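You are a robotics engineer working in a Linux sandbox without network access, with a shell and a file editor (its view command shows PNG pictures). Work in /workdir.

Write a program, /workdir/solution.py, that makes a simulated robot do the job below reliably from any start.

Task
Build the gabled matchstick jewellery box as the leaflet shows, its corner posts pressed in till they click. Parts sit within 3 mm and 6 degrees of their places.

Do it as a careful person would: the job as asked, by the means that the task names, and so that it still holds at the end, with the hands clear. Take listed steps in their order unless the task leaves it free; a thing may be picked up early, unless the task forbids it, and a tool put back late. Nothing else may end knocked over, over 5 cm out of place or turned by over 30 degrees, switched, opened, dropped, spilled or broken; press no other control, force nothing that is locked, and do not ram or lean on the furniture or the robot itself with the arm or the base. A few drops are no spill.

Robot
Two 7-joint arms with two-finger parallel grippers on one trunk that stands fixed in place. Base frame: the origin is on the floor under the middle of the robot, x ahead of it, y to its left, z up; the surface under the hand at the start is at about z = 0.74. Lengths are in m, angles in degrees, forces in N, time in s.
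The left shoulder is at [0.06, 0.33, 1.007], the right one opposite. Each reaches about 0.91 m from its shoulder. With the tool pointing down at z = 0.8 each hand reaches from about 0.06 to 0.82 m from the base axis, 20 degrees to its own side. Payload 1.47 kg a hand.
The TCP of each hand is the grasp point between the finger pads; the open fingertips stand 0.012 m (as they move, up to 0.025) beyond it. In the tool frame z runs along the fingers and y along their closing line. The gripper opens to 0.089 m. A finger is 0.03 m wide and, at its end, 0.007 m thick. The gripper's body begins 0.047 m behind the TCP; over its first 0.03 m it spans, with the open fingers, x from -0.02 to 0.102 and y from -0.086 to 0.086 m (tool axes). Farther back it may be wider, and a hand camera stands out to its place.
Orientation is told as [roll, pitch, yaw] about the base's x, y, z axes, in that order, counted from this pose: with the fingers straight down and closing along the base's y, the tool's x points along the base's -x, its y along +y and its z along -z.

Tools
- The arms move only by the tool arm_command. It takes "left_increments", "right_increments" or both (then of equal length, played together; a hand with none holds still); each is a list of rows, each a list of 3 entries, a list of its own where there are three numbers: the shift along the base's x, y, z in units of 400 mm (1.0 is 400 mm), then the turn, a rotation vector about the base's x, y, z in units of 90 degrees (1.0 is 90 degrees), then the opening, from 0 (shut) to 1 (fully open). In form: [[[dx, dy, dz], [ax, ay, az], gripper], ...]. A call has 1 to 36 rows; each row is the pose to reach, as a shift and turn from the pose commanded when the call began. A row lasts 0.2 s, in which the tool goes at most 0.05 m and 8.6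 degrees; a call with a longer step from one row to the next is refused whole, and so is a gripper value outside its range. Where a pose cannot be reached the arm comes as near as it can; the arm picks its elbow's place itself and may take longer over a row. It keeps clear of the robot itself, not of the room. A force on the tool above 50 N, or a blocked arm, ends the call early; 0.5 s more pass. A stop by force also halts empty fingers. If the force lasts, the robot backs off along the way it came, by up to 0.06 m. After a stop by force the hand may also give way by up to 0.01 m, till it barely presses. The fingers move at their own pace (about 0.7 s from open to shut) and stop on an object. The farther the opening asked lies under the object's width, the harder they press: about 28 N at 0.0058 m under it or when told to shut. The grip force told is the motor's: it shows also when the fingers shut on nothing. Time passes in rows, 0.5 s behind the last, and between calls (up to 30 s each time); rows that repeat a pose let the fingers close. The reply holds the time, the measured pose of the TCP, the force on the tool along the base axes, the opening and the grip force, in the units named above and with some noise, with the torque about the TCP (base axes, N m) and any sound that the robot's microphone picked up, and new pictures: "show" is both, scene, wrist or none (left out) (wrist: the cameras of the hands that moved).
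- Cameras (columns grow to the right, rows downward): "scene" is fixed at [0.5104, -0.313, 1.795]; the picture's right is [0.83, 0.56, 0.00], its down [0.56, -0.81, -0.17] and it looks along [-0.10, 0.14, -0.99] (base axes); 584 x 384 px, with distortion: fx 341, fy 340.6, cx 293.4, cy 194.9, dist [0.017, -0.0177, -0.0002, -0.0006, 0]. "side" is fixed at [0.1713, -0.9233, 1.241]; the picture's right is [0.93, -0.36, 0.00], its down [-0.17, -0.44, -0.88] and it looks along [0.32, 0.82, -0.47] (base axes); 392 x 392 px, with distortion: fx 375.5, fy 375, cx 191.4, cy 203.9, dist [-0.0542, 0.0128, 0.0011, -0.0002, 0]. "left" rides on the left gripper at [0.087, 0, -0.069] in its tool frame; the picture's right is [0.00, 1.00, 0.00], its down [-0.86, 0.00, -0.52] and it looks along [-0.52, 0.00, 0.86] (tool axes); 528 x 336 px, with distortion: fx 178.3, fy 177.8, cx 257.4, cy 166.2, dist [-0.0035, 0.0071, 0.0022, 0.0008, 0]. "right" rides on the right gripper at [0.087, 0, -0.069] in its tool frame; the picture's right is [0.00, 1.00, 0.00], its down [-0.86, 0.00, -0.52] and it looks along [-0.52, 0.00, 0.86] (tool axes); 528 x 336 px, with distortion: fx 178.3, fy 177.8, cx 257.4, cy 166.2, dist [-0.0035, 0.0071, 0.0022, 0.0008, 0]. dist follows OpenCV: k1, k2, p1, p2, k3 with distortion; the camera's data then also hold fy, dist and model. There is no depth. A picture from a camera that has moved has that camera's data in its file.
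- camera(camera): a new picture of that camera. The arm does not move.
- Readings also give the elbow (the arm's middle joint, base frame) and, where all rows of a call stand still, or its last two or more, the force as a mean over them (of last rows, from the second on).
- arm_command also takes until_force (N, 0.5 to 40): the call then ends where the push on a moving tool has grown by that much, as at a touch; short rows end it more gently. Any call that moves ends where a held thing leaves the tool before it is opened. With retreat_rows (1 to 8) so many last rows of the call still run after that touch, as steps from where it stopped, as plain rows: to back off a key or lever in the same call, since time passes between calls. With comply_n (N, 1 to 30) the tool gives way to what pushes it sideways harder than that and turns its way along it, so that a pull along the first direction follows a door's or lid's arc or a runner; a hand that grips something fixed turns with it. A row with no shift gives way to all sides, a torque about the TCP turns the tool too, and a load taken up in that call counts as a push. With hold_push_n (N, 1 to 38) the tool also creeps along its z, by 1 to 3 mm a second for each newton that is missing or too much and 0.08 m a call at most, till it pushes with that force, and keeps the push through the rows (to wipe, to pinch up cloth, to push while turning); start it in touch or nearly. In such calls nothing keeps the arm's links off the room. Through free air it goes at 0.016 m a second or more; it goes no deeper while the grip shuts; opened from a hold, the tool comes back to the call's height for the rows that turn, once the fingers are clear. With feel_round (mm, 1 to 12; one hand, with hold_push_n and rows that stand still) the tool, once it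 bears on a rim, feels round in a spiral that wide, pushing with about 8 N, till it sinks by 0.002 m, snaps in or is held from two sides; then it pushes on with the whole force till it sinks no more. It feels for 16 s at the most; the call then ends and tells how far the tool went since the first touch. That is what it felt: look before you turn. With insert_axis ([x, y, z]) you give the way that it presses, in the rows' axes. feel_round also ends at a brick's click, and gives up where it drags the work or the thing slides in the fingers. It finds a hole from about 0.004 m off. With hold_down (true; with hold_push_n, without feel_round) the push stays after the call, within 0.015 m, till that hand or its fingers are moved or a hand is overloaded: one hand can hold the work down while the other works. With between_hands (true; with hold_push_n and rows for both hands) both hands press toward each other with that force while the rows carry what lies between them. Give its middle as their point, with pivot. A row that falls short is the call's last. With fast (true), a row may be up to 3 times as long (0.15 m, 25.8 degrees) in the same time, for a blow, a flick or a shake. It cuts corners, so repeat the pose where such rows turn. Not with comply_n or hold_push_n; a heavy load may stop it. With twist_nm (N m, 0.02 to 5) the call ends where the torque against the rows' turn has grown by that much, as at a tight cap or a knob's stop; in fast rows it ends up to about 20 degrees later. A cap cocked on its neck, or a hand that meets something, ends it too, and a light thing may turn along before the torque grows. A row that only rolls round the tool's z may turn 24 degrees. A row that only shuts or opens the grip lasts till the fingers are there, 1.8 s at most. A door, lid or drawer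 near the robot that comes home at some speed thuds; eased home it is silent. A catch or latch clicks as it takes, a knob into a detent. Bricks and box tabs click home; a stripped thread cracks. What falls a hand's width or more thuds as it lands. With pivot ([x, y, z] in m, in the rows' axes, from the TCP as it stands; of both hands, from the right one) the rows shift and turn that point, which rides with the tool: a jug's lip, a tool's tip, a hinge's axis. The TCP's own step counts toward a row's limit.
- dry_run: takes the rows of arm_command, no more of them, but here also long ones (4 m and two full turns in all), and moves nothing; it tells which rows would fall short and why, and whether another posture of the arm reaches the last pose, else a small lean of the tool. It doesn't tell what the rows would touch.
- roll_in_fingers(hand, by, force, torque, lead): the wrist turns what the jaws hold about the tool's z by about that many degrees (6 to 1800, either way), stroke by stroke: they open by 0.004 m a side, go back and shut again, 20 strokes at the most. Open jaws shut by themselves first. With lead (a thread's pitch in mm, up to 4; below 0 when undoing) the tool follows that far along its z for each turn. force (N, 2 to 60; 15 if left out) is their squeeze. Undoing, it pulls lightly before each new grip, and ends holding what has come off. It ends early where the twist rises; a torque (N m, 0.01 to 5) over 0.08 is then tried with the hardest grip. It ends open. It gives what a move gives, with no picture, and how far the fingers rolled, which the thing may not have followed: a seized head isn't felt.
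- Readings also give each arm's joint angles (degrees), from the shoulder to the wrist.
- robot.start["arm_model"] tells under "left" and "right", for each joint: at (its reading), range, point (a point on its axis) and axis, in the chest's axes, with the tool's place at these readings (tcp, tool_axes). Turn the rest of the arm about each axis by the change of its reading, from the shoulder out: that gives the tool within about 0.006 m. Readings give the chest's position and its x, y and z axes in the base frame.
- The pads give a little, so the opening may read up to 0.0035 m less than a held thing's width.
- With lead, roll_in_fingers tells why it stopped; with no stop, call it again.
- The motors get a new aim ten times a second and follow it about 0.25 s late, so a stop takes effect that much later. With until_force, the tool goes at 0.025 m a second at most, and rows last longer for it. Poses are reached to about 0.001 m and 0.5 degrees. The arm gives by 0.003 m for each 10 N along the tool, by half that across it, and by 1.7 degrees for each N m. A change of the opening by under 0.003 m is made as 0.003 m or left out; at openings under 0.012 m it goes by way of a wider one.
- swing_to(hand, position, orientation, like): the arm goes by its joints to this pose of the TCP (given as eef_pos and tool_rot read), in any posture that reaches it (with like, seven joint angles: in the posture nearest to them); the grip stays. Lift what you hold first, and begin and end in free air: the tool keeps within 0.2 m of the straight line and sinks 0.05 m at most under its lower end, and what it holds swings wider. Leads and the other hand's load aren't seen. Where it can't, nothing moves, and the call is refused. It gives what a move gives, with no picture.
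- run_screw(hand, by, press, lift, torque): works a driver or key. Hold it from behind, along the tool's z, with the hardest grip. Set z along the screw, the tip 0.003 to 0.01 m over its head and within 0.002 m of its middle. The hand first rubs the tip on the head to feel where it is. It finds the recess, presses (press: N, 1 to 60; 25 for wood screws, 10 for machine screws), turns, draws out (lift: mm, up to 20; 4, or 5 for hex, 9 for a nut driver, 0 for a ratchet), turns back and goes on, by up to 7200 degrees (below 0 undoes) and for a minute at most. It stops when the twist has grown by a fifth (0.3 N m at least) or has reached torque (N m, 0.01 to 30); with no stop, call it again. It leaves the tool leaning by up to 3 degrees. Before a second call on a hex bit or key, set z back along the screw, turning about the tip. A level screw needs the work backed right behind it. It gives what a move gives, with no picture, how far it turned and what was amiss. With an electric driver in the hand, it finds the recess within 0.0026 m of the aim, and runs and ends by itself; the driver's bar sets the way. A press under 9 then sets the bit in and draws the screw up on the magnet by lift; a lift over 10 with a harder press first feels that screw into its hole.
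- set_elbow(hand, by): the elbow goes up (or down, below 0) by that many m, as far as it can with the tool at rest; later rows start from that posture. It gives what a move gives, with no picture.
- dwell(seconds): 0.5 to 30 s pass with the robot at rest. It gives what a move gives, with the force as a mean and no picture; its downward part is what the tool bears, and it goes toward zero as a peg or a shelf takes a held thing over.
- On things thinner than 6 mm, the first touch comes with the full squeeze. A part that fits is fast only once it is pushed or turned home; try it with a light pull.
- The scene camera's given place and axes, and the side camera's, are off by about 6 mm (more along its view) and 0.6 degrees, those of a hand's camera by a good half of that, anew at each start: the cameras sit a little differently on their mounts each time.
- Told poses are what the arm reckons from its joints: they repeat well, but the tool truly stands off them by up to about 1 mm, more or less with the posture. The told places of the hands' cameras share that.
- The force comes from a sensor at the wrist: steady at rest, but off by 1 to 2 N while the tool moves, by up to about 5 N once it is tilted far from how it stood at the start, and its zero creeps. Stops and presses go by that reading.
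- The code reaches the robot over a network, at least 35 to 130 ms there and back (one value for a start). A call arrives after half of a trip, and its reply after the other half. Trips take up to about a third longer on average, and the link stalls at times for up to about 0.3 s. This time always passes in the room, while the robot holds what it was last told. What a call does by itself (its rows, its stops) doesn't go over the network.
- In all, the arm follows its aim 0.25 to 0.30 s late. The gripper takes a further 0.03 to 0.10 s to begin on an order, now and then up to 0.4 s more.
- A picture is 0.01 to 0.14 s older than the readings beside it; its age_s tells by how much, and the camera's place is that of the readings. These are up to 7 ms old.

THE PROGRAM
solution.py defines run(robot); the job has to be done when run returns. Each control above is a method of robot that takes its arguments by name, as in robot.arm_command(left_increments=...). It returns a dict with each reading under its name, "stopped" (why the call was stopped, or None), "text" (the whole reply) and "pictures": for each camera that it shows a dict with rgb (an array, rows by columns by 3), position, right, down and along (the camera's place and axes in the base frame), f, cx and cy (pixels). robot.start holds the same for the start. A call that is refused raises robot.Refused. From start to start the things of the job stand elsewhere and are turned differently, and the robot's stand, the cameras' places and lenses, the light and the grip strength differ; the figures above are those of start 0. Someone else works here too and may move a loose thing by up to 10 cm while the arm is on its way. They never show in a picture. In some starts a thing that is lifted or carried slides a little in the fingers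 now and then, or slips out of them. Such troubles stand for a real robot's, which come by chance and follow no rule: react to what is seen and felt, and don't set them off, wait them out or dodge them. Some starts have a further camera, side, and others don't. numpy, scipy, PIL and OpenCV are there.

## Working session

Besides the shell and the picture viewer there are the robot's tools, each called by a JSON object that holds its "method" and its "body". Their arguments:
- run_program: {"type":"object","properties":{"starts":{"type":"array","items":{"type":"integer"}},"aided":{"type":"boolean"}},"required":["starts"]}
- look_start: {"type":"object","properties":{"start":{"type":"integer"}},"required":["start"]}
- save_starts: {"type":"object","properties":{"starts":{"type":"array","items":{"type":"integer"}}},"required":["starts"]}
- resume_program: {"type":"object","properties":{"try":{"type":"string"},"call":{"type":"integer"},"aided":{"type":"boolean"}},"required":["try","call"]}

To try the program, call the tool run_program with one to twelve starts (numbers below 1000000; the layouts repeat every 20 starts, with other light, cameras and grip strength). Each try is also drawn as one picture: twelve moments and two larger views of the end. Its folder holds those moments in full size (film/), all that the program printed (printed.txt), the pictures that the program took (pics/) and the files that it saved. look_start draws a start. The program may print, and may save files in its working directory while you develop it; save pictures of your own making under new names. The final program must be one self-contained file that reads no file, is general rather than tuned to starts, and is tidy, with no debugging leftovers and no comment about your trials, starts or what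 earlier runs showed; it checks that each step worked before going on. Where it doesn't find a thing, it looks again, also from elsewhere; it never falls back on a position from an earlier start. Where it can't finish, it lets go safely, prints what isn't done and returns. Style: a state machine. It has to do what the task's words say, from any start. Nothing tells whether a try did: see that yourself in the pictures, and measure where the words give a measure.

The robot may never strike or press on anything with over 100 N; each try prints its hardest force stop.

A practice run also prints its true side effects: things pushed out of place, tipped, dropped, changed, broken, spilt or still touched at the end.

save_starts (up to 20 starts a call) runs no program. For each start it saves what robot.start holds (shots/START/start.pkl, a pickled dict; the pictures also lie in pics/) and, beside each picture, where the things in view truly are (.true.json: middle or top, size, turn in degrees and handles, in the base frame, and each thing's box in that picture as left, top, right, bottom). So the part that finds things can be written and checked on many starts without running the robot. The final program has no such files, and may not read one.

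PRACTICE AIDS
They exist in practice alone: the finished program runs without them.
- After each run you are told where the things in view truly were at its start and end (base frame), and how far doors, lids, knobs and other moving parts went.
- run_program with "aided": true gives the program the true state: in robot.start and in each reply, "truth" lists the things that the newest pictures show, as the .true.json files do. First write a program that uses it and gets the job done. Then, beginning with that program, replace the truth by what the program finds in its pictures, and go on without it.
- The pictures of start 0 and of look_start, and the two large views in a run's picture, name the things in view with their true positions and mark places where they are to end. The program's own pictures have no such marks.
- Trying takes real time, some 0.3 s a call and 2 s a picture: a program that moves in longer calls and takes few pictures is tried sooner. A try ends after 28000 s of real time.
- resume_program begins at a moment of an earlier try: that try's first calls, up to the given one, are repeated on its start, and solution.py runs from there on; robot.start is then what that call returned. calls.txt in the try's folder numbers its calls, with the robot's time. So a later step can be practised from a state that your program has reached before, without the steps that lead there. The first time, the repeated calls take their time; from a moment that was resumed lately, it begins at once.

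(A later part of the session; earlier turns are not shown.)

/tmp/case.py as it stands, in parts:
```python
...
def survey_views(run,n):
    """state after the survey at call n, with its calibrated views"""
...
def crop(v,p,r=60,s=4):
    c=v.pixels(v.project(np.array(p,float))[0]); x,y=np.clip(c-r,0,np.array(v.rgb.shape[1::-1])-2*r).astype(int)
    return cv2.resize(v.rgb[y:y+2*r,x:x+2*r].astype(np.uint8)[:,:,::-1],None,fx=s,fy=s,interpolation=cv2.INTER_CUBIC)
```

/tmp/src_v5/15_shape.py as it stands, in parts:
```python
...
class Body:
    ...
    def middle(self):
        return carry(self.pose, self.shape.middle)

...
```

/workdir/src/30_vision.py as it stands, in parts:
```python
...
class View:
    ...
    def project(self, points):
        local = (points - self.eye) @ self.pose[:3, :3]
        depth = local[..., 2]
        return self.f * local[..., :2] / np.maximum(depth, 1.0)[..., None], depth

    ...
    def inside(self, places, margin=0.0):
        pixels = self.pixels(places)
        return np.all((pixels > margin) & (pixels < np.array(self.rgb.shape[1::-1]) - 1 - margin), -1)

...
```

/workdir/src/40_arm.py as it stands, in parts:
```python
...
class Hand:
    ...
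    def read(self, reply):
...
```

```bash
cd /workdir && cat src/40_arm.py src/45_space.py
```

```text
# --------------------------------------------------------------------------
# The arms.
# --------------------------------------------------------------------------

DOWNWARD = np.diag([-1.0, 1.0, -1.0])
FULL_OPENING = 89.0
ARM_RADII = np.r_[[90] * 6, 80, 75, 75, 65, 55, [50] * 4]
FIRM, SLID = np.array([0.6, 0.8, 0.7, 0.3, 0.4, 0.4]), np.array([1.5, 0.8, 1.5, 0.3, 1.5, 0.4])


class Hitch(Exception):
    """A step did not go as planned."""


class Lost(Hitch):
    """The board is not where it was thought to be."""


def pointing(yaw, lean=0.0):
    """Tool axes: straight down, leant about the closing line, then turned about the vertical."""
    return turn(EZ * yaw) @ turn(EY * lean) @ DOWNWARD


class Gripper(Shape):
    """The gripper at one opening, in the tool's frame."""

    def __init__(self, width):
        half = width / 2
        self.tip = tip = np.sqrt(55 ** 2 - (half - 9) ** 2) - 30
        link = np.array([(4, -40), (13, -22), (48, -66), (48, -80), (4, -62)]) + (half, tip)
        fingers = mirrored([box(16, (half, half + 7), (tip - 8, tip), HAND),
                            box(16, (half, half + 13), (tip - 40, tip - 8), HAND)], 1)
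        palm = [[(x, y, z), (-x, y, z), (-x, -y, z), (x, -y, z)] for x, y, z in ((20, 50, -47), (38, 55, -85))]
        bulk = mirrored([prism(link, 0, (-12, 12), HAND)], 1)
        bulk += [Solid(*palm, HAND), box(38, 55, (-150, -85), HAND), box((-58, -35), 15, (-122, -80), HAND)]
        camera = prism([(37, -130), (37, -114), (80, -62), (108, -76), (100, -100)], 1, (-14, 14), HAND)
        super().__init__(fingers + bulk + [camera])
        self.from_camera = Shape(fingers + bulk)
        self.tips = np.array([(x, side * y, tip - rise) for x in (-16, -8, 0, 8, 16) for side in (1, -1)
                              for y, rise in ((half, 0), (half + 7, 0), (half + 13, 8))])
        self.fingers = np.vstack([s.skin(5) for s in fingers])
        self.bulk = np.vstack([s.skin(12) for s in bulk + [camera]])


@functools.cache
def gripper_at(width):
    return Gripper(width)


def gripper(width):
    return gripper_at(round(float(np.clip(width, 0, FULL_OPENING))))


class Chain:
    """Kinematics of one arm, for many postures at once."""

    def __init__(self, start, name):
        model = start["arm_model"][name]
        chest = pose(np.array(start["chest position"]) * 1000, np.array(start["chest axes"]).T)
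        self.at = np.array(model["at"])
        self.limits = np.array(model["range"])
        self.points = carry(chest, np.array(model["point"]) * 1000)
        self.axes = unit(np.array(model["axis"]) @ chest[:3, :3].T)
        self.tool = chest @ pose(np.array(model["tcp"]) * 1000,
                                 Rotation.from_matrix(np.array(model["tool_axes"]).T).as_matrix())
        self.shoulder = self.points[0]

    def forward(self, joints):
        """Tool poses, and points and axes of the joints."""
        joints = np.atleast_2d(joints)
        turns = Rotation.from_rotvec(((joints - self.at)[..., None] * self.axes).reshape(-1, 3), degrees=True)
        links = np.tile(np.eye(4), (len(joints), 7, 1, 1))
        links[..., :3, :3] = turns.as_matrix().reshape(-1, 7, 3, 3)
        links[..., :3, 3] = self.points - np.einsum("njab,jb->nja", links[..., :3, :3], self.points)
        for j in range(1, 7):
            links[:, j] = links[:, j - 1] @ links[:, j]
        points = np.einsum("njab,jb->nja", links[..., :3, :3], self.points) + links[..., :3, 3]
        return links[:, 6] @ self.tool, points, np.einsum("njab,jb->nja", links[..., :3, :3], self.axes)

    def solve(self, tools, seeds=None, rounds=30):
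        """Joints near the seeds (else with the elbow up) for these tool poses, and whether they reach them."""
        tools = np.reshape(tools, (-1, 4, 4))
        if seeds is None:
            toward = tools[:, :3, 3] - 250 * tools[:, :3, 2] - self.shoulder
            joints = np.tile([0.0, 25.0, 0.0, 100.0, 0.0, 55.0, 0.0], (len(tools), 1))
            joints[:, 0] = np.degrees(np.arctan2(toward[:, 1], toward[:, 0])) * self.axes[0, 2]
            now, _, axes = self.forward(joints)
            side = np.cross(now[:, :3, 1], tools[:, :3, 1])
            joints[:, 6] = np.degrees(np.arctan2(np.sum(side * axes[:, 6], 1),
                                                 np.sum(now[:, :3, 1] * tools[:, :3, 1], 1)))
            freedom = np.array([1, 1, 0.05, 1, 1, 1, 1])
        else:
            joints = np.array(np.broadcast_to(seeds, (len(tools), 7)), float)
            joints[:, 3] = np.maximum(joints[:, 3], 26)
            freedom = np.ones(7)
        for _ in range(rounds):
            now, points, axes = self.forward(joints)
            missing = Rotation.from_matrix(tools[:, :3, :3] @ now[:, :3, :3].transpose(0, 2, 1)).as_rotvec()
            error = np.c_[tools[:, :3, 3] - now[:, :3, 3], 300 * missing]
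            size = np.linalg.norm(error, axis=1)
            if size.max() < 0.05:
                break
            slopes = np.concatenate([np.cross(axes, now[:, None, :3, 3] - points), 300 * axes], 2) * freedom[:, None]
            damped = slopes.transpose(0, 2, 1) @ slopes + 60 * np.eye(6)
            change = (slopes @ np.linalg.solve(damped, error[..., None]))[..., 0] * freedom
            joints += np.degrees(change * np.minimum(1, 0.35 / (np.abs(change).max(1, keepdims=True) + 1e-9)))
        if seeds is None:
            joints[:, 6] = (joints[:, 6] + 180) % 360 - 180
        return joints, size < 0.5

    def room(self, joints):
        """Degrees left before the nearest joint limit or the stretched elbow."""
        joints = np.atleast_2d(joints)
        to_limits = np.minimum(joints - self.limits[:, 0], self.limits[:, 1] - joints).min(1)
        return np.minimum(to_limits, joints[:, 3] - 23)

    def balls(self, joints, width=None):
        """Centres and radii of balls that enclose the arm and, if its opening is given, the gripper."""
        tools, points, _ = self.forward(joints)
        solids = [] if width is None else gripper(width).solids
        links = [np.linspace(points[:, a], points[:, b], 4, axis=1) for a, b in ((1, 3), (3, 5), (5, 6))]
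        riding = np.array([EZ * -190, EZ * -235, EZ * -275] + [solid.middle for solid in solids])
        return np.concatenate(links + [carry_all(tools, riding)], 1), np.r_[ARM_RADII, [s.radius for s in solids]]


class Hand:
    """One arm with its gripper and camera.

    tool:    the pose that the robot reports; aim is the one it was last told
    mount:   how the camera truly sits, from its told place
    shift:   takes reported poses to where the camera last saw them to be
    in_hand: the pose of the load in the tool's frame; it is expected near `gripped`, closely so if `firm`
    """

    def __init__(self, robot, name):
        self.robot, self.name = robot, name
        self.chain = Chain(robot.start, name)
        self.mount, self.shift = np.eye(4), np.eye(4)
        self.clicks = 0
        self.read(robot.start)
        self.aim = self.tool.copy()
        self.opening = self.width
        self.camera = inverse(self.tool) @ View(robot.start["pictures"][name]).told
        self.side = np.sign(self.chain.shoulder[1])
        self.load = self.in_hand = self.gripped = self.firm = self.load_width = None
        self.tare()

    def read(self, reply):
        def reading(key):
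            return np.array(reply[f"{self.name}_{key}"], float)

        axes = Rotation.from_euler("xyz", reading("tool_rot"), degrees=True).as_matrix() @ DOWNWARD
        self.tool = pose(reading("eef_pos") * 1000, axes)
        self.joints = reading("joint angles")
        self.wrench = np.r_[reading("contact_force"), reading("moment")]
        self.width = float(reading("width")) * 1000
        self.clicks += "snap" in reply["text"] or "click" in reply["text"]
        self.reply = reply

    def tare(self):
        self.zero = self.wrench

    @property
    def force(self):
        return (self.wrench - self.zero)[:3]

    @property
    def touching(self):
        return self.force[2] > 1.2 or np.linalg.norm((self.wrench - self.zero)[3:]) > 0.12

    @property
    def seen(self):
        return self.shift @ self.tool

    def tool_for(self, frame):
        """The pose to tell the robot for the load to be at this one."""
        return inverse(self.shift) @ frame @ inverse(self.in_hand)

    def outline(self):
        """Points on the gripper and on what it holds, in the tool's frame."""
        points = [gripper(self.width).fingers[::4], gripper(self.width).bulk]
        if self.load:
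            points.append(carry(self.in_hand, self.load.shape.skin))
        return np.vstack(points)

    def glide(self, *goals, opening=None, stride=40.0, rest=0, **options):
        """Moves the tool straight through the goals; False if one of the options stopped it."""
        if opening is not None:
            self.opening = float(np.clip(opening, 0, FULL_OPENING))
        path, here = [], self.aim
        for goal in goals or [self.aim]:
            shift, spin = goal[:3, 3] - here[:3, 3], turn_of(goal[:3, :3] @ here[:3, :3].T)
            count = max(int(np.ceil(max(np.linalg.norm(shift) / stride, np.linalg.norm(spin) / 8.0))), 1)
            path += [pose(here[:3, 3] + shift * s, turn(spin * s) @ here[:3, :3])
                     for s in np.arange(1, count + 1) / count]
            here = goal
        path += path[-1:] * rest
        while path:
            spins = np.array([turn_of(p[:3, :3] @ self.aim[:3, :3].T) for p in path[:36]])
            wide = np.flatnonzero(np.linalg.norm(spins, axis=1) > 160)
            count = wide[0] if len(wide) else len(spins)
            rows = [[((p[:3, 3] - self.aim[:3, 3]) / 400).tolist(), (spin / 90).tolist(), self.opening / FULL_OPENING]
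                    for p, spin in zip(path[:count], spins)]
            self.read(self.robot.arm_command(**{self.name + "_increments": rows}, **options))
            self.aim, path = path[count - 1], path[count:]
            if self.reply["stopped"] or "out of reach" in self.reply["text"]:
                self.aim = self.tool.copy()
                self.check_load()
                if not (options and self.reply["stopped"]):
                    raise Hitch(f"the {self.name} hand did not get where it was sent")
                return False
        self.check_load()
        return True

    @property
    def holding(self):
        return self.load is not None and abs(self.width - self.load_width) < min(2.5, self.load_width / 2)

    def check_load(self):
        if self.load and (not self.holding or "left the tool" in self.reply["text"]):
            raise Hitch(f"the {self.load.kind.name} has left the fingers")

    def hold(self, part, plan, firm):
        """Shuts the fingers on the part; they centre it and square it between them."""
        self.glide(opening=0, rest=2)
        TRACE("width", self.width, plan.width)
        spans = [carry(inverse(plan.grip) @ frame, region.corners)[:, 1] for axis, region, _, frame in part.kind.pinches
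                 if abs(frame[:3, axis] @ plan.grip[:3, 1]) > 0.99]
        span = min(spans, key=lambda span: abs(np.ptp(span) - self.width))
        if abs(self.width - np.ptp(span)) > min(2.5, 0.7 * plan.width):
            self.set_opening(plan.pick_opening)
            raise Hitch(f"the fingers did not close on the {part.kind.name}")
        slide = step_of(inverse(self.seen) @ part.pose @ plan.grip) * (1, 0, 1, 0, 1, 0)
        self.gripped = self.in_hand = twist(slide) @ placed(y=-(span.min() + span.max()) / 2) @ inverse(plan.grip)
        self.load, self.load_width, self.firm = part, self.width, firm

    def let_go(self, opening):
        self.load.pose = self.seen @ self.in_hand
        self.load = None
        self.glide(opening=max(opening, 14), rest=1)

    def swing(self, goal, joints):
        """Goes to the goal by the joints, in short swings; on long ones the robot may pick another posture.

        Where the robot refuses one, the tool glides that stretch instead and the result is False.
        """
        count = int(np.abs(joints - self.joints)[:6].max() // (14 if goal[2, 2] > -0.5 else 60)) + 1
        postures = np.linspace(self.joints, joints, count + 1)[1:]
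        for tool, posture in zip([*self.chain.forward(postures)[0][:-1], goal], postures):
            angles = Rotation.from_matrix(tool[:3, :3] @ DOWNWARD).as_euler("xyz", degrees=True)
            try:
                self.read(self.robot.swing_to(hand=self.name, position=(tool[:3, 3] / 1000).tolist(),
                                              orientation=angles.tolist(), like=posture.tolist()))
            except self.robot.Refused:
                self.glide(*self.chain.forward(np.linspace(self.joints, posture, 9)[1:6])[0])
                return False
            self.aim = self.tool.copy() if self.reply["stopped"] else tool
            self.check_load()
            if self.reply["stopped"]:
                raise Hitch(f"the {self.name} hand was stopped on its way")
        return True

    def settle(self):
        self.read(self.robot.dwell(seconds=0.5))

    def set_opening(self, opening):
        if abs(opening - self.opening) > 1:
            self.glide(opening=opening, rest=1)

    def poise(self, goal):
        """Brings the tool exactly to the goal; only a move of some length, from above, lands that well."""
        corners = carry(self.in_hand, self.load.shape.corners)
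        heights = carry(goal, corners)[:, 2]
        lowest = corners[heights < heights.min() + 3]
        for _ in range(4):
            self.glide(raised(goal, 3), goal, rest=1)
            miss = np.abs(carry(self.tool, lowest) - carry(goal, lowest))[:, :2].max()
            if miss < 0.35:
                return
            self.aim = self.aim @ twist(step_of(inverse(self.aim) @ self.tool) * (0.5 if miss < 0.8 else 1))

    def lower(self, depth, stride, **options):
        """Goes straight down, or up, in rows of this length."""
        return self.glide(raised(self.aim, -depth), stride=stride, **options)

    def bear_down(self, force, rows, **options):
        """Pushes down with a steady force."""
        self.glide(rest=rows - 1, hold_push_n=force, insert_axis=[0, 0, -1], **options)
        self.aim = self.tool.copy()

    def ease(self):
        """Rises till the tool hardly pushes."""
        for _ in range(5):
            if self.force[2] < 2.5:
                return
            self.lower(-self.force[2] / 2.2, 4, rest=1)

    def withdraw(self, height):
        """Rises into free air."""
        self.lower(-height, 8, rest=1)
        self.aim = self.tool.copy()


# --------------------------------------------------------------------------
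# Free space.
# --------------------------------------------------------------------------

class Relief:
    """Heights of the things on the table, on a grid of 1 mm."""

    ORIGIN, SIZE = np.array([100, -750]), np.array([1000, 1500])

    def __init__(self, bodies, ground=None):
        self.heights = ground.heights.copy() if ground else np.full(self.SIZE, TABLE_HEIGHT, np.float32)
        self.grown = {}
        for body in bodies:
            for solid in body.shape.solids:
                corners = carry(body.pose, solid.corners)[:, :2] - self.ORIGIN
                first, last = np.clip([corners.min(0), corners.max(0) + 2], 0, self.SIZE).astype(int)
                patch = self.heights[first[0]:last[0], first[1]:last[1]]
                xs, ys = [self.ORIGIN[k] + np.arange(first[k], last[k]) for k in (0, 1)]
                patch[:] = np.maximum(patch, solid.tops(body.pose, xs, ys))

    def heaped(self, rise, least=TABLE_HEIGHT):
        """This relief raised, and filled up to a level."""
        result = Relief([], self)
        np.maximum(self.heights + rise, least, out=result.heights)
        return result

    def levels(self, centre, reach):
        """The heights round a spot that offer the most room to lie on."""
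        first, last = np.clip([centre[:2] - reach - self.ORIGIN, centre[:2] + reach - self.ORIGIN], 0, self.SIZE).astype(int)
        heights = self.heights[first[0]:last[0], first[1]:last[1]].ravel()
        levels = [TABLE_HEIGHT, BOARD_HEIGHT]
        for _ in range(4):
            heights = heights[np.abs(heights[:, None] - levels).min(1) > 3.5]
            if len(heights) > 800:
                levels.append(float(np.bincount(np.round(heights).astype(int)).argmax()))
        return levels

    def cells(self, points):
        index = np.clip((points[..., :2] - self.ORIGIN + 0.5).astype(np.int32), 0, self.SIZE - 1)
        return index[..., 0], index[..., 1]

    @staticmethod
    def room(free):
        """For each cell, how far it is to one that is not free."""
        return cv2.distanceTransform(free.astype(np.uint8), cv2.DIST_L2, 5)

    def flat_room(self):
        """For each cell of the bare mat or table, how far it is to a step."""
        return sum(self.room(np.abs(self.heights - level) < 0.5) for level in (TABLE_HEIGHT, BOARD_HEIGHT))

    def widened(self, margin):
        if margin not in self.grown:
            form = cv2.MORPH_ELLIPSE if margin < 10 else cv2.MORPH_RECT
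            self.grown[margin] = cv2.dilate(self.heights, cv2.getStructuringElement(form, (2 * margin + 1,) * 2))
        return self.grown[margin]

    def headroom(self, points, margin):
        """How far each point is above everything that lies within the margin beside it."""
        return points[..., 2] - self.widened(margin)[self.cells(points)]

    def under(self, frames, points, margin):
        """The least headroom of a set of points, at each of many poses."""
        chunks = np.array_split(frames, 1 + len(frames) * len(points) // 300000)
        return np.concatenate([self.headroom(carry_all(chunk, points), margin).min(1) for chunk in chunks])

    def under_arm(self, chain, joints):
        centres, radii = chain.balls(joints)
        return (self.headroom(centres, 45) - radii).min(1)


def apart(one, other):
    """The least gap between an arm's balls, in each of its postures, and the other arm's in all of theirs."""
    centres = other[0].reshape(-1, 3)
    distances = np.linalg.norm(one[0][:, :, None] - centres, axis=-1)
    return (distances - one[1][:, None] - np.tile(other[1], len(other[0]))).min((1, 2))


def route(hand, other, relief, goal, joints):
    """Poses and postures, over the things and clear of the other arm, between which the arm can swing."""
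    chain, outline = hand.chain, hand.outline()
    relief = relief.heaped(0, BOARD_HEIGHT + 30)
    obstacle = other.chain.balls(other.joints, other.width)
    ends, seeds = np.array([hand.tool, goal]), np.array([hand.joints, joints])
    needed = np.maximum(14 - relief.under(ends, outline, 12), 0)
    lifts = sorted(itertools.product((0, 25, 50, 80, 120, 170), repeat=3), key=lambda h: h[0] + h[1] + 1.5 * h[2])
    lifts = np.array(lifts) + np.r_[needed, 0]
    tops = [np.array([raised(end, h) for h in lifts[:, k]]) for k, end in enumerate(ends)]
    (first, leaves), (last, arrives) = [chain.solve(top, seed) for top, seed in zip(tops, seeds)]
    halfway = np.array([raised(tool, h) for tool, h in zip(chain.forward((first + last) / 2)[0], lifts[:, 2])])
    middle, passes = chain.solve(halfway, (first + last) / 2)
    for k in np.flatnonzero(leaves & arrives & passes):
        stops = [first[k], middle[k], last[k]]
        path = np.vstack([np.linspace(a, b, int(np.abs(b - a).max() / 1.5) + 2) for a, b in zip(stops, stops[1:])])
        whole = np.vstack([np.linspace(seeds[0], first[k], 4)[1:], path[::3], np.linspace(last[k], seeds[1], 4)])
        if (chain.room(np.array(stops)).min() > 0 and relief.under(chain.forward(path)[0], outline, 12).min() > 10
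                and relief.under_arm(chain, path).min() > 0
                and apart(chain.balls(whole, hand.width), obstacle).min() > 0):
            direct = lifts[k, 2] == 0 and np.abs(last[k] - first[k]).max() < 70
            return [(tops[0][k], first[k])] + [(halfway[k], middle[k])] * (not direct) + [(tops[1][k], last[k])]
    return None
```

```bash
cd /workdir && cat runs/028_start103/printed.txt | head -20; grep -v "insert\|carrier\|measure\|align\|width" runs/028_start103/log.txt | cut -c1-220 | head -70; cat /tmp/case.py
```

```text
Hitch: the post has left the fingers.
Not done: post, dish, dish, cushion, long wall, long wall, end wall, end wall, lid, gable, gable, roof panel, roof panel, ridge, finial, finial
END #605 1706s hitches 1 left 16
#0 0s survey 
#57 243s choose 
#57 251s approach post right cost 0.2 lean 0/0 w 18 open 34/34 at [372. 239. 794.] to [611. -55. 767.]
    pick post share 0.87 col 0.75 off [ 0.19 -0.68  0.  ] [0.   0.   0.29] shift [-1.28  1.99  0.34]  001_pick.jpg
#62 283s grasp 
#65 293s carry 
      #67 swing_to stopped (right hand): the held thing left the tool; the commanded pose []
    HITCH the post has left the fingers
#67 298s recover 
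#71 304s inspect 
#82 334s survey 
#131 443s choose 
#131 444s approach post right cost 0.2 lean 0/0 w 18 open 34/34 at [371. 291. 794.] to [611. -55. 767.]
    pick post share 0.84 col 0.44 off [ 0.26 -0.23  0.  ] [ 0.    0.   -0.54] shift [-1.8   2.32 -0.03]  002_pick.jpg
#136 473s grasp 
#139 485s carry 
#173 573s release 
#176 583s press 
    press [-0.4 -0.1  4.6] 1.1756575967813205
    press [-0.6 -0.1 10.5] 0.9756575967812751
      #181 arm_command  ['heard: snap']
    press [-4.7 -2.3 18.3] 0.0756575967812978
#182 603s verify 
    verify post share 0.75 col 0.00 off [0.06 0.08 0.16] [0.42 0.33 0.78] shift [-0.9   1.31 -1.5 ]  005_verify.jpg
#185 607s choose 
#185 608s approach post left cost 0.5 lean 10/10 w 18 open 34/34 at [371. 395. 794.] to [610. 105. 767.]
    pick post share 0.85 col 0.51 off [ 0.13 -0.27  0.  ] [ 0.    0.   -0.32] shift [0.07 0.32 0.11]  006_pick.jpg
#197 627s grasp 
#200 639s carry 
#226 707s release 
#229 715s press 
    press [0.1 0.  3.5] 0.9536088884613036
      #233 arm_command  ['heard: snap']
    press [-2.   1.4  9.7] -0.1463911115387191
#234 727s verify 
    verify post share 0.83 col 0.00 off [ 0.35  0.09 -0.06] [0.8  0.25 0.37] shift [ 0.09 -0.63  0.07]  009_verify.jpg
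#237 730s choose 
#237 731s approach post left cost 0.6 lean 10/10 w 18 open 34/34 at [372. 343. 794.] to [526. -55. 767.]
    pick post share 0.85 col 0.83 off [ 0.03  0.   -0.  ] [ 0.   -0.   -0.16] shift [-0.39 -0.13 -0.31]  010_pick.jpg
#247 749s grasp 
#250 760s carry 
#283 832s release 
#286 840s press 
    press [0.  0.3 3.7] 1.2885795753448974
    press [-0.2  0.2 10. ] 1.088579575344852
      #291 arm_command  ['heard: snap']
    press [-3.8  3.8 17.6] 0.18857957534487468
#292 857s verify 
    verify post share 0.87 col 0.00 off [-0.04  0.17  0.28] [0.4  0.08 0.69] shift [-0.22 -0.68  0.01]  013_verify.jpg
#295 860s choose 
#295 860s survey 
#354 984s choose 
#354 984s survey 
#404 1126s choose 
#404 1126s survey 
#454 1267s choose 
#454 1267s survey 
#503 1404s choose 
#503 1404s survey 
#553 1546s choose 
#553 1546s survey 
#603 1678s choose 
#603 1678s survey 
#603 1678s give_up 
#603 1678s finish 
END #605 1706s left ['post', 'dish', 'dish', 'cushion', 'long wall', 'long wall', 'end wall', 'end wall', 'lid', 'gable', 'gable', 'roof panel', 'roof panel', 'ridge', 'finial', 'finial']
exec(open('/workdir/dev/replay.py').read())
def survey_views(run,n):
    """state after the survey at call n, with its calibrated views"""
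    sts=states(run); k=[i for i,s in enumerate(sts) if s==(n,'survey')][0]
    end=[s for s in sts[k+1:] if s[0]>n][0]
    b=state(run,*end); w=b.world
    fs=[f for c,f in shots(run).items() if n<c<=end[0] and 'scene' not in f]
    views={h:[] for h in w.hands}
    for f in fs:
        hs,vs=views_at(b,[f]); views[hs[0]].append(vs[0])
    for h in w.hands:
        for v in views[h]: v.hands=[Body(gripper(0).from_camera, v.told@inverse(h.camera))]
    return b, w.calibrate(views)
def inspect_views(run,n):
    sts=states(run); k=[i for i,s in enumerate(sts) if s==(n,'inspect')][0]
    end=[s for s in sts[k+1:] if s[0]>n][0]
    b=state(run,*end); w=b.world; vs=[]
    for c,f in shots(run).items():
        if n<c<=end[0] and 'scene' not in f:
            (h,),(v,)=views_at(b,[f]); v.hands=[Body(gripper(0).from_camera, v.told@inverse(h.camera))]; vs.append(v)
    w.locate(vs); return b,vs
def crop(v,p,r=60,s=4):
    c=v.pixels(v.project(np.array(p,float))[0]); x,y=np.clip(c-r,0,np.array(v.rgb.shape[1::-1])-2*r).astype(int)
    return cv2.resize(v.rgb[y:y+2*r,x:x+2*r].astype(np.uint8)[:,:,::-1],None,fx=s,fy=s,interpolation=cv2.INTER_CUBIC)
```

```bash
cd /workdir && ls runs/028_start103/ runs/028_start103/film | head -50; ls runs/028_start103/pics | head -60; sed -n 60,84p runs/028_start103/calls.txt | cut -c1-200
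```

```text
runs/028_start103/:
001_pick.jpg
002_pick.jpg
003_measure.jpg
004_measure.jpg
005_verify.jpg
006_pick.jpg
007_measure.jpg
008_measure.jpg
009_verify.jpg
010_pick.jpg
011_measure.jpg
012_measure.jpg
013_verify.jpg
calls.txt
film
film.png
log.txt
pics
printed.txt
solution.py
st

runs/028_start103/film:
00_0s.png
01_29s.png
02_65s.png
03_135s.png
04_198s.png
05_302s.png
06_421s.png
07_550s.png
08_713s.png
09_809s.png
10_907s.png
11_1045s.png
000_left.json
000_left.png
000_right.json
000_right.png
000_scene.json
000_scene.png
000_side.json
000_side.png
011_scene.json
011_scene.png
017_left.json
017_left.png
022_left.json
022_left.png
027_left.json
027_left.png
030_left.json
030_left.png
035_left.json
035_left.png
039_left.json
039_left.png
047_right.json
047_right.png
052_right.json
052_right.png
057_right.json
057_right.png
061_right.json
061_right.png
066_right.json
066_right.png
069_right.json
069_right.png
075_right.json
075_right.png
092_right.json
092_right.png
096_right.json
096_right.png
099_right.json
099_right.png
103_scene.json
103_scene.png
106_left.json
106_left.png
111_left.json
111_left.png
116_left.json
116_left.png
120_left.json
120_left.png
124_left.json
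124_left.png
127_left.json
127_left.png
134_right.json
134_right.png
139_right.json
139_right.png
60 109.2 s swing_to
61 110.2 s dwell
62 110.3 s camera
63 113.9 s arm_command
64 115.6 s arm_command
65 117.0 s arm_command
66 118.2 s arm_command
67 119.8 s swing_to
68 120.9 s dwell
69 121.9 s dwell
70 123.4 s arm_command
71 125.7 s arm_command
72 127.4 s swing_to
73 129.0 s swing_to
74 130.4 s arm_command
75 131.5 s dwell
76 131.6 s camera
77 133.7 s swing_to
78 134.7 s dwell
79 134.8 s camera
80 136.2 s swing_to
81 137.3 s dwell
82 137.4 s camera
83 155.0 s swing_to
84 157.3 s swing_to
```

View /workdir/runs/028_start103/film.png

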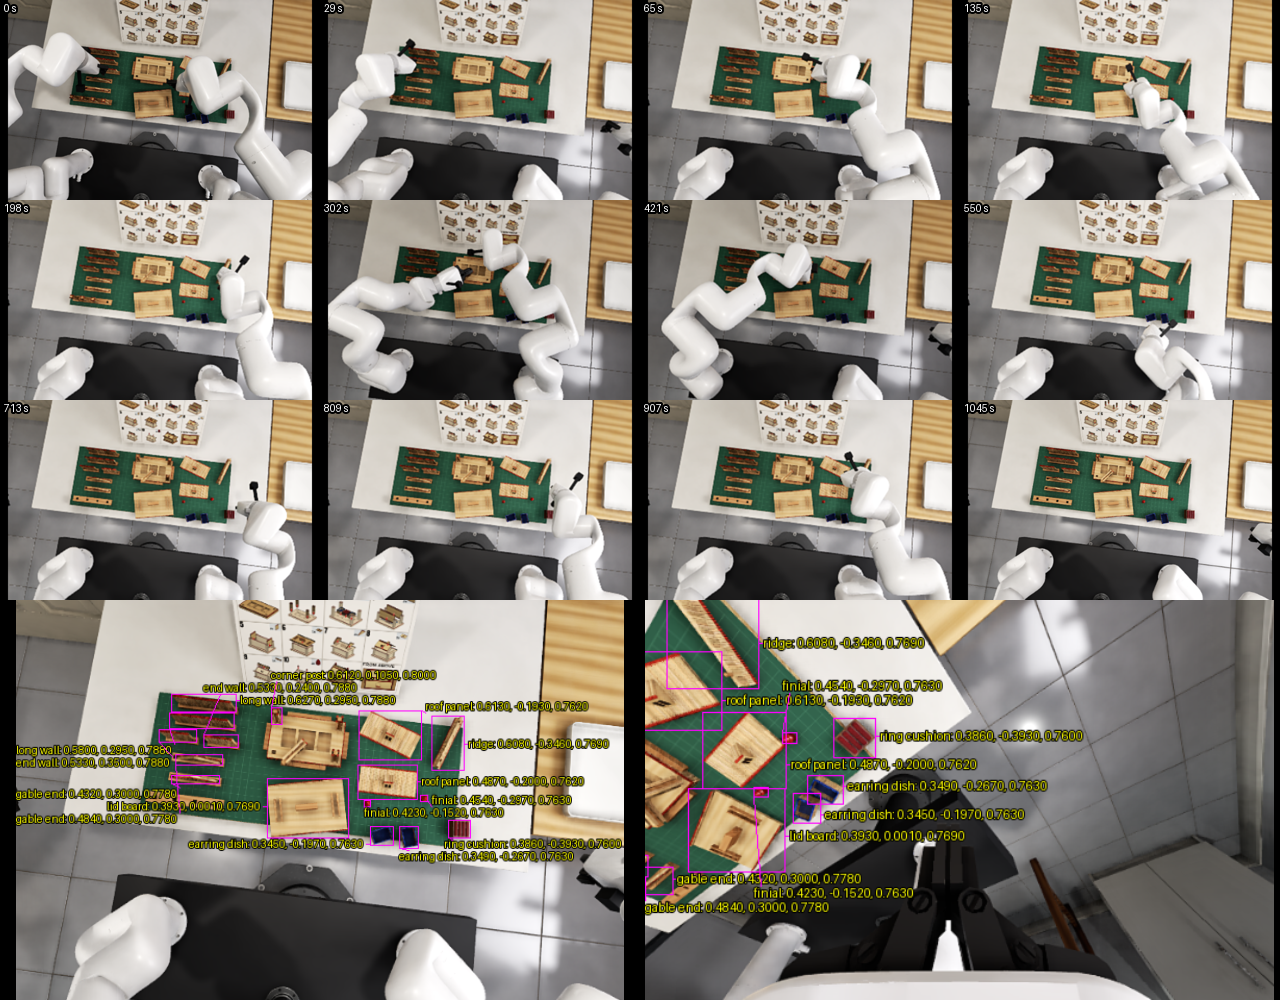

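```bash
cd /workdir && cat src/35_finding.py
```

```text
# --------------------------------------------------------------------------
# Finding parts: several pictures vote on what fills each small cube of space.
# --------------------------------------------------------------------------

WOODEN, REDDISH, BLUISH, BARE = range(4)
TINT = np.full(len(LIT), WOODEN)
TINT[[RED, VELVET]], TINT[BLUE], TINT[[NOTHING, TABLE, GREEN]] = REDDISH, BLUISH, BARE
FLAT, FREE = np.array([3, 3, 0.1, 0.05, 0.05, 6]), np.array([3, 3, 3, 6, 6, 6])


def tints(rgb):
    """How much each pixel looks like wood, red, blue, or the bare mat or table."""
    def ramp(value, low, high):
        return np.clip((value - low) / (high - low), 0, 1)

    r, g, b = np.moveaxis(rgb, -1, 0)
    warm = ramp((r - b) / (r + b + 10), 0.1, 0.18) * ramp(r - g, -6, 4)
    red = warm * ramp((r - 2 * g + b) / (r + 20), 0.08, 0.35)
    blue = ramp((b - np.maximum(r, g)) / (b + 15), 0.1, 0.3)
    return np.stack([warm - red, red, blue, (1 - np.maximum(warm, blue)) * ramp(g, 12, 24)], -1)


class Stance:
    """A way for a kind of part to lie, with points that tell it: on its marks, its wood, inside it and around it."""

    def __init__(self, kind, rest, racked):
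        def some(points, count):
            return points[random.permutation(len(points))[:count]] @ rest

        self.kind, self.rest, self.racked = kind, rest, racked
        self.period = max(360 / np.sum(kind.likes[:, :3, :3] @ rest[2] @ rest[2] > 0.99), 180 * self.racked)
        solids = kind.solids + (kind.rack.solids if self.racked else [])
        corners = np.vstack([s.corners for s in solids]) @ rest.T
        low, high = corners.min(0), corners.max(0)
        self.foot, self.radius = low[2], np.linalg.norm(high[:2] - low[:2]) / 2
        xs, ys = [np.arange(low[k], high[k], 0.7) for k in (0, 1)]
        tops = np.array([s.tops(pose(rotation=rest), xs, ys) for s in solids])
        surface = np.dstack([*np.meshgrid(xs, ys, indexing="ij"), tops.max(0) - 0.7])
        tint = np.where(np.isfinite(surface[..., 2]), TINT[[s.paint for s in solids]][tops.argmax(0)], BARE)
        mark = BLUISH if (tint == BLUISH).any() else REDDISH
        random = np.random.default_rng(0)
        cloud = random.uniform(np.r_[low[:2] - 9, low[2] + 2], np.r_[high[:2] + 9, high[2] + 2], (8000, 3))
        outside = np.min([(cloud @ rest @ s.normals.T - s.offsets).max(1) for s in solids], 0)
        hull = ConvexHull(kind.corners).equations
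        around = (outside > 4) & (outside < 9) & ((cloud @ rest @ hull[:, :3].T + hull[:, 3]).max(1) > 3)
        self.probes = [(mark, some(surface[tint == mark], 50)), (WOODEN, some(surface[tint == WOODEN], 40)),
                       (BARE, some(cloud[outside < 0], 60)), (BARE, some(cloud[around], 70))]

    def score(self, mean):
        """How well the part is borne out, from 0 to 1, given the mean of a tint over some of its points."""
        mark, wood, inside, around = [mean(tint, points) if len(points) else 0.6 for tint, points in self.probes]
        return (0.3 + 0.7 * np.sqrt(mark)) * (0.4 + 0.6 * wood) * (1 - inside) ** 2 * (0.2 + 0.8 * around)


@functools.cache
def stances(kind, effort):
    """The ways to look for a part: as it is laid out, also on its other sides, or leaning on something."""
    usual = [Stance(kind, kind.rests[0], kind.rack is not None)]
    if effort == 0:
        return usual + [Stance(kind, rest, False) for rest in kind.rests[1:] if kind is FINIAL]
    if effort == 1:
        return usual + [Stance(kind, rest, False) for rest in kind.rests[kind.rack is None:]]
    seen, leaning = [rest[2] for rest in kind.rests], []
    for rest, tilt in itertools.product(kind.rests, np.vstack([np.outer((30, -30, 60, -60), axis) for axis in (EX, EY)])):
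        rotation = turn(tilt) @ rest
        if (kind.likes[:, :3, :3] @ rotation[2] @ np.transpose(seen)).max() < 0.95:
            seen.append(rotation[2])
            leaning.append(Stance(kind, rotation, False))
    return leaning


class Volume:
    """A block of cubes; each has its mean tints over the views, and how bare it looks in the barest."""

    CELL = 2.0

    def __init__(self, views, low, high):
        self.low = np.array(low, float)
        self.size = np.ceil((high - self.low) / self.CELL).astype(int)
        sums = np.zeros((self.size[2], self.size[1], self.size[0], 4), np.float32)
        bare = np.zeros(sums.shape[:-1], np.float32)
        for view in views:
            places = view.grid
            hands = cv2.dilate((draw(view, places[::4, ::4], view.hands)[2] >= 0).astype(np.uint8), np.ones((3, 3)))
            clear = view.inside(places) & (np.kron(hands, np.ones((4, 4)))[:len(places), :places.shape[1]] == 0)
            tint = tints(view.colours(places))
            weight = clear * np.maximum(-unit(view.rays(places))[..., 2] - 0.4, 0)
            votes = (np.dstack([tint[..., :BARE], np.ones_like(weight)]) * weight[..., None]).astype(np.float32)
            barest = cv2.erode((tint[..., BARE] * (weight > 0)).astype(np.float32), np.ones((3, 3)))
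            lens = np.array([[view.f, 0, view.centre[0]], [0, view.f, view.centre[1]], [0, 0, 1]]) @ view.pose[:3, :3].T
            for k in range(self.size[2]):
                layer = lens @ np.column_stack([EX * self.CELL, EY * self.CELL,
                                                self.low + EZ * k * self.CELL - view.eye])
                warp = dict(M=layer, dsize=tuple(self.size[:2]), flags=cv2.INTER_LINEAR | cv2.WARP_INVERSE_MAP)
                sums[k] += cv2.warpPerspective(votes, **warp)
                np.maximum(bare[k], cv2.warpPerspective(barest, **warp), out=bare[k])
        bare[sums[..., BARE] == 0] = 1
        sums /= np.maximum(sums[..., BARE:], 0.4)
        sums[..., BARE] = bare
        self.cubes = np.ascontiguousarray(np.moveaxis(sums, -1, 0))

    def at(self, tint, points):
        index = np.clip(((points - self.low) / self.CELL + 0.5).astype(np.int32), 0, self.size - 1)
        return self.cubes[tint][index[..., 2], index[..., 1], index[..., 0]]

    def claim(self, body):
        """Takes a known body out of the vote."""
        first = np.clip((body.corners.min(0) - 6 - self.low) // self.CELL, 0, self.size).astype(int)
        last = np.clip((body.corners.max(0) + 8 - self.low) // self.CELL, 0, self.size).astype(int)
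        index = np.mgrid[first[0]:last[0], first[1]:last[1], first[2]:last[2]].reshape(3, -1).T
        x, y, z = index[body.shape.holds(carry(inverse(body.pose), self.low + index * self.CELL), 2.5)].T
        self.cubes[:BARE, z, y, x] = 0
        self.cubes[BARE, z, y, x] = np.maximum(self.cubes[BARE, z, y, x], 0.7)

    def guesses(self, stance, levels, count):
        """The best poses of a part that lies flat on one of these levels, by trying every place and turn."""
        @functools.cache
        def layer(tint, k):
            sheet = self.cubes[tint, np.clip(k, 0, self.size[2] - 1)]
            sheet = sheet if tint == BARE else cv2.dilate(sheet, np.ones((3, 3)))
            return np.pad(sheet[::2, ::2], rim, constant_values=tint == BARE)

        def mean(tint, points):
            offsets = np.round(((points - middle) @ rotation.T + EZ * (height - self.low[2])) / self.CELL / (2, 2, 1))
            total = np.zeros((rows, columns), np.float32)
            for x, y, z in offsets.astype(int) + (rim, rim, 0):
                total += layer(tint, z)[y:y + rows, x:x + columns]
            return total / len(points)

        middle = stance.kind.middle
        rim = int(stance.radius / self.CELL / 2) + 8
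        columns, rows = (self.size[:2] + 1) // 2
        peaks = []
        for level, yaw in itertools.product(levels, np.arange(0, stance.period, min(250 / stance.radius, 20))):
            rotation, height = turn(EZ * yaw) @ stance.rest, level - stance.foot + stance.rest[2] @ middle
            scores = stance.score(mean)
            for y, x in np.argwhere((scores == cv2.dilate(scores, np.ones((5, 5)))) & (scores > 0.08)):
                centre = np.r_[self.low[:2] + np.array([x, y]) * 2 * self.CELL, height]
                peaks.append((scores[y, x], Part(stance.kind, pose(centre - rotation @ middle, rotation))))
        chosen = []
        for _, part in sorted(peaks, key=lambda peak: -peak[0])[:600]:
            if len(chosen) < count and not any(same(part, other, 12, 25) for other in chosen):
                chosen.append(part)
        return chosen

    def improve(self, stance, frame, freedom):
        """Climbs from a guess by random steps; returns the score and the pose."""
        random = np.random.default_rng(0)
        middle = stance.kind.middle
        scale = (freedom > 1) * np.repeat([1, 60 / stance.radius], 3)
        for size in np.repeat([3.0, 2.0, 1.2, 0.7], 3):
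            steps = random.normal(size=(100, 6)) * size * scale * (random.random((100, 6)) < 0.6)
            steps[0] = 0
            poses = np.tile(np.eye(4), (len(steps), 1, 1))
            poses[:, :3, :3] = Rotation.from_rotvec(steps[:, 3:], degrees=True).as_matrix() @ frame[:3, :3]
            poses[:, :3, 3] = carry(frame, middle) + steps[:, :3] - poses[:, :3, :3] @ middle
            sunk = np.maximum(TABLE_HEIGHT - carry_all(poses, stance.kind.corners)[..., 2].min(1), 0)
            scores = stance.score(lambda tint, points: self.at(tint, carry_all(poses, points)).mean(1)) - 0.03 * sunk
            frame = poses[scores.argmax()]
        return scores.max(), frame


def red_streaks(view, scene):
    """The straight streaks of red in a view that the known things do not explain, as the rays through their ends."""
    paint = draw(view, view.grid, scene + view.hands)[3]
    known = ndimage.maximum_filter(np.isin(paint, (RED, VELVET, WALNUT, HAND)), 3)
    red = (tints(view.colours(view.grid))[..., REDDISH] > 0.5) & ~known & view.inside(view.grid)
    labels, count = ndimage.label(ndimage.binary_dilation(red, iterations=2))
    ways = np.array([turn(EZ * angle)[0, :2] for angle in range(0, 180, 3)])
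    streaks = []
    for label in range(1, count + 1):
        spots = view.grid[red & (labels == label)]
        while len(spots) > 20:
            offsets = np.round(ways @ (spots - spots.mean(0)).T / 3).astype(int)
            votes = [np.bincount(row - row.min()) for row in offsets]
            best = np.argmax([row.max() for row in votes])
            near = np.abs(offsets[best] - offsets[best].min() - votes[best].argmax()) <= 1
            middle = spots[near].mean(0)
            way = np.linalg.svd(spots[near] - middle, full_matrices=False)[2][0]
            along = (spots[near] - middle) @ way
            if np.ptp(along) > 16:
                streaks.append(view.rays(middle + np.outer([along.min(), along.max()], way)))
            spots = spots[~near]
    return streaks


def red_rods(views, scene, low, high):
    """The ends of the rows of match heads in a block of space that such streaks in several views agree on."""
    sheets = [(view.eye, rays, unit(np.cross(*rays))) for view in views for rays in red_streaks(view, scene)]
    rods = []
    for one, two in itertools.combinations(sheets, 2):
        way = np.cross(one[2], two[2])
        if np.linalg.norm(way) > 0.2 and np.linalg.norm(one[0] - two[0]) > 30:
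            ends = np.vstack([eye + rays * ((other - eye) @ normal / (rays @ normal))[:, None]
                              for (eye, rays, _), (other, _, normal) in ((one, two), (two, one))])
            along = ends @ unit(way)
            shared = np.ptp(along[:2]) + np.ptp(along[2:]) - np.ptp(along)
            if np.all((ends > low) & (ends < high)) and 30 < np.ptp(along) < min(165, 2.5 * shared):
                rods.append((shared ** 2 / np.ptp(along), ends[[along.argmin(), along.argmax()]]))

    def agree(one, two):
        way = unit(one[1] - one[0])
        return np.linalg.norm(np.cross(two - one[0], way), axis=1).max() < 5 and abs((two - one).mean(0) @ way) < 30

    chosen = []
    for _, rod in sorted(rods, key=lambda entry: -sum(size for size, other in rods if agree(entry[1], other)) - entry[0]):
        if not any(agree(other, rod) for other in chosen):
            chosen.append(rod)
    return chosen[:6]


def poses_along(kind, rod, volume, relief):
    """The likeliest poses in which one of the part's rows of match heads lies along the rod."""
    rows = [solid for solid in kind.solids if solid.paint == RED and solid.radius > 30]
    heading, length = unit(rod[1] - rod[0]), np.linalg.norm(rod[1] - rod[0])
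    spins = Rotation.from_rotvec(np.outer(range(0, 360, 6), heading), degrees=True)
    frames = []
    for row, sign in itertools.product(rows, (1, -1)):
        way = np.linalg.svd(row.corners - row.middle)[2][0]
        spare = (np.ptp(row.corners @ way) - length) / 2
        rotations = (spins * Rotation.align_vectors([heading], [sign * way])[0]).as_matrix()
        frames += [pose(rod.mean(0) + heading * slide - rotation @ row.middle, rotation)
                   for slide in np.linspace(-spare, spare, 3) for rotation in rotations if spare > -10]
    if not frames:
        return []
    frames = np.array(frames)
    marks, cores = carry_all(frames, np.vstack([row.skin(12) for row in rows])), carry_all(frames, kind.core[:150])
    scores = ((0.1 + volume.at(REDDISH, marks).mean(1)) * (1 - volume.at(BARE, cores).mean(1)) ** 2
              * (1 - np.mean(relief.headroom(cores, 0) < -2.5, 1)) ** 3)
    chosen = []
    for frame in frames[np.argsort(-scores)[:200]]:
        if len(chosen) < 5 and not any(same(Part(kind, frame), other, 8, 10) for other in chosen):
            chosen.append(Part(kind, frame))
    return chosen


def astray(part, frame):
    """Distance and angle between a part and a pose, whichever of its like sides it shows."""
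    cosine = (np.einsum("kab,ab->k", (part.pose @ part.kind.likes)[:, :3, :3], frame[:3, :3]).max() - 1) / 2
    return np.linalg.norm(part.middle - carry(frame, part.kind.middle)), np.degrees(np.arccos(np.clip(cosine, -1, 1)))


def same(part, other, distance, angle):
    return all(np.array(astray(part, other.pose)) < (distance, angle))


def overlap(part, other):
    """Whether a good share of the part would lie inside the other body."""
    return other.shape.holds(carry(inverse(other.pose) @ part.pose, part.shape.core)).mean() > 0.15


def confirm(views, bodies, scene, spread, reaches):
    """Fits some bodies, as one, to their edges in the views; returns the share of the first one's edges found."""
    middle = bodies[0].middle
    nearest = sorted(views, key=lambda view: np.linalg.norm(view.eye - middle))[:5]
    others = [body for body in scene if body not in bodies]
    matches = fit(nearest, bodies, others + bodies, [Unknown(bodies, spread, pose(middle))], reaches)
    share, count = support(matches, bodies[0])
    return share * min(count / 20, 1)


def gain(views, part, scene):
    """Where the part would change the colours in the views, how much better it explains them; from -1 to 1."""
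    points = carry(part.pose, part.shape.core)
    scene = [body for body in scene if body is not part]
    total, weight = 0.0, 10.0
    for view in views:
        places, depth = view.project(points)
        places = places[(depth > 0) & view.inside(places)]
        if len(places):
            _, _, owner, paint = draw(view, places, [part] + scene + view.hands)
            seen, rows = tints(view.colours(places[None])[0]), np.flatnonzero(owner == 0)
            with_it, without = TINT[paint[rows]], TINT[draw(view, places, scene)[3][rows]]
            total += np.sum(seen[rows, with_it] - seen[rows, without])
            weight += np.sum(np.where(with_it == without, 0.1, 1))
    return total / weight


def bearing(part, relief):
    """From 0 to 1, how well the part lies on the things beneath it: neither in them nor in the air."""
    sunk = np.mean(relief.headroom(carry(part.pose, part.shape.core), 0) < -2.5)
    borne = relief.headroom(carry(part.pose, part.shape.skin), 2).min() < 4
    return max(1 - 2.5 * sunk, 0) * (1 if borne else 0.6)


def proposals(kind, count, volume, relief, levels, effort, hints, rods):
    """Poses in which a part may lie, each with whether it stands in its rack and how it is free to move."""
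    for rod in rods:
        yield from ((part.pose, False, FREE) for part in poses_along(kind, rod, volume, relief))
    for hint in [hint for hint in hints if hint.kind is kind]:
        yield hint.pose, False, FREE / 2
        yield volume.improve(Stance(kind, hint.pose[:3, :3], False), hint.pose, FREE)[1], False, FREE
    for stance in stances(kind, effort):
        guesses = volume.guesses(stance, [BOARD_HEIGHT] if stance.racked else levels, 2 * count + 3)
        freedoms = [FLAT] if stance.racked else [FREE] if effort > 1 else [FLAT, FREE]
        for guess, freedom in itertools.product(guesses, freedoms):
            score, frame = volume.improve(stance, guess.pose, freedom)
            if score > 0.1:
                yield frame, stance.racked, freedom


def find(kind, count, proposed, views, scene, relief):
    """Up to `count` parts of a kind that are not yet in the scene, each followed by its rack if it has one."""
    tried = []
    for frame, racked, freedom in proposed:
        bodies = [Part(kind, frame)] + [Body(kind.rack, frame) for _ in range(racked)]
        if not any(same(bodies[0], other[0], 2, 5) for _, other in tried):
            share = confirm(views, bodies, scene, freedom, (4, 3, 2, 1.5))
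            better = gain(views, bodies[0], scene)
            merit = (share - 0.06 * (freedom is not FLAT)) * (0.3 + better) * (racked or bearing(bodies[0], relief))
            if share > 0.5 and better > 0.15 and merit > 0.22:
                tried.append((merit, bodies))
            TRACE(kind, merit, share, better, bodies[0])
    found = []
    for _, bodies in sorted(tried, key=lambda entry: -entry[0]):
        if len(found) < count and not any(overlap(bodies[0], other) for other in scene + sum(found, [])):
            found.append(bodies)
    return found
```

```bash
cd /workdir && cat > /tmp/c103.py <<'E'
exec(open('/tmp/case.py').read())
import pickle
b,vs=survey_views('028_start103',82)
p=(555,35,775)
ims=[crop(v,p,55,3) for v in vs if v.inside(v.project(np.array(p,float))[0])]
print(len(vs),len(ims))
while len(ims)%4: ims.append(ims[0]*0)
cv2.imwrite('v/a.png',np.vstack([np.hstack(ims[i:i+4]) for i in range(0,len(ims),4)]))
print([ (x.kind.name, x.middle.round()) for x in b.world.built+b.world.loose])
E
python3 /tmp/c103.py
```

```text
12 9
[('base', array([568.,  25., 759.])), ('lid', array([392.,   1., 769.])), ('roof panel', array([ 486., -201.,  762.])), ('roof panel', array([ 612., -194.,  763.])), ('long wall', array([626., 295., 788.])), ('long wall', array([579., 295., 788.])), ('end wall', array([532., 351., 788.])), ('end wall', array([532., 240., 788.])), ('gable', array([431., 300., 778.])), ('gable', array([483., 300., 778.])), ('post', array([371., 395., 794.])), ('post', array([372., 343., 794.])), ('post', array([371., 291., 794.])), ('cushion', array([ 384., -394.,  759.])), ('dish', array([ 348., -268.,  763.])), ('dish', array([ 344., -198.,  763.])), ('ridge', array([ 607., -347.,  768.])), ('finial', array([ 422., -153.,  763.])), ('finial',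 array([ 453., -298.,  763.]))]
```

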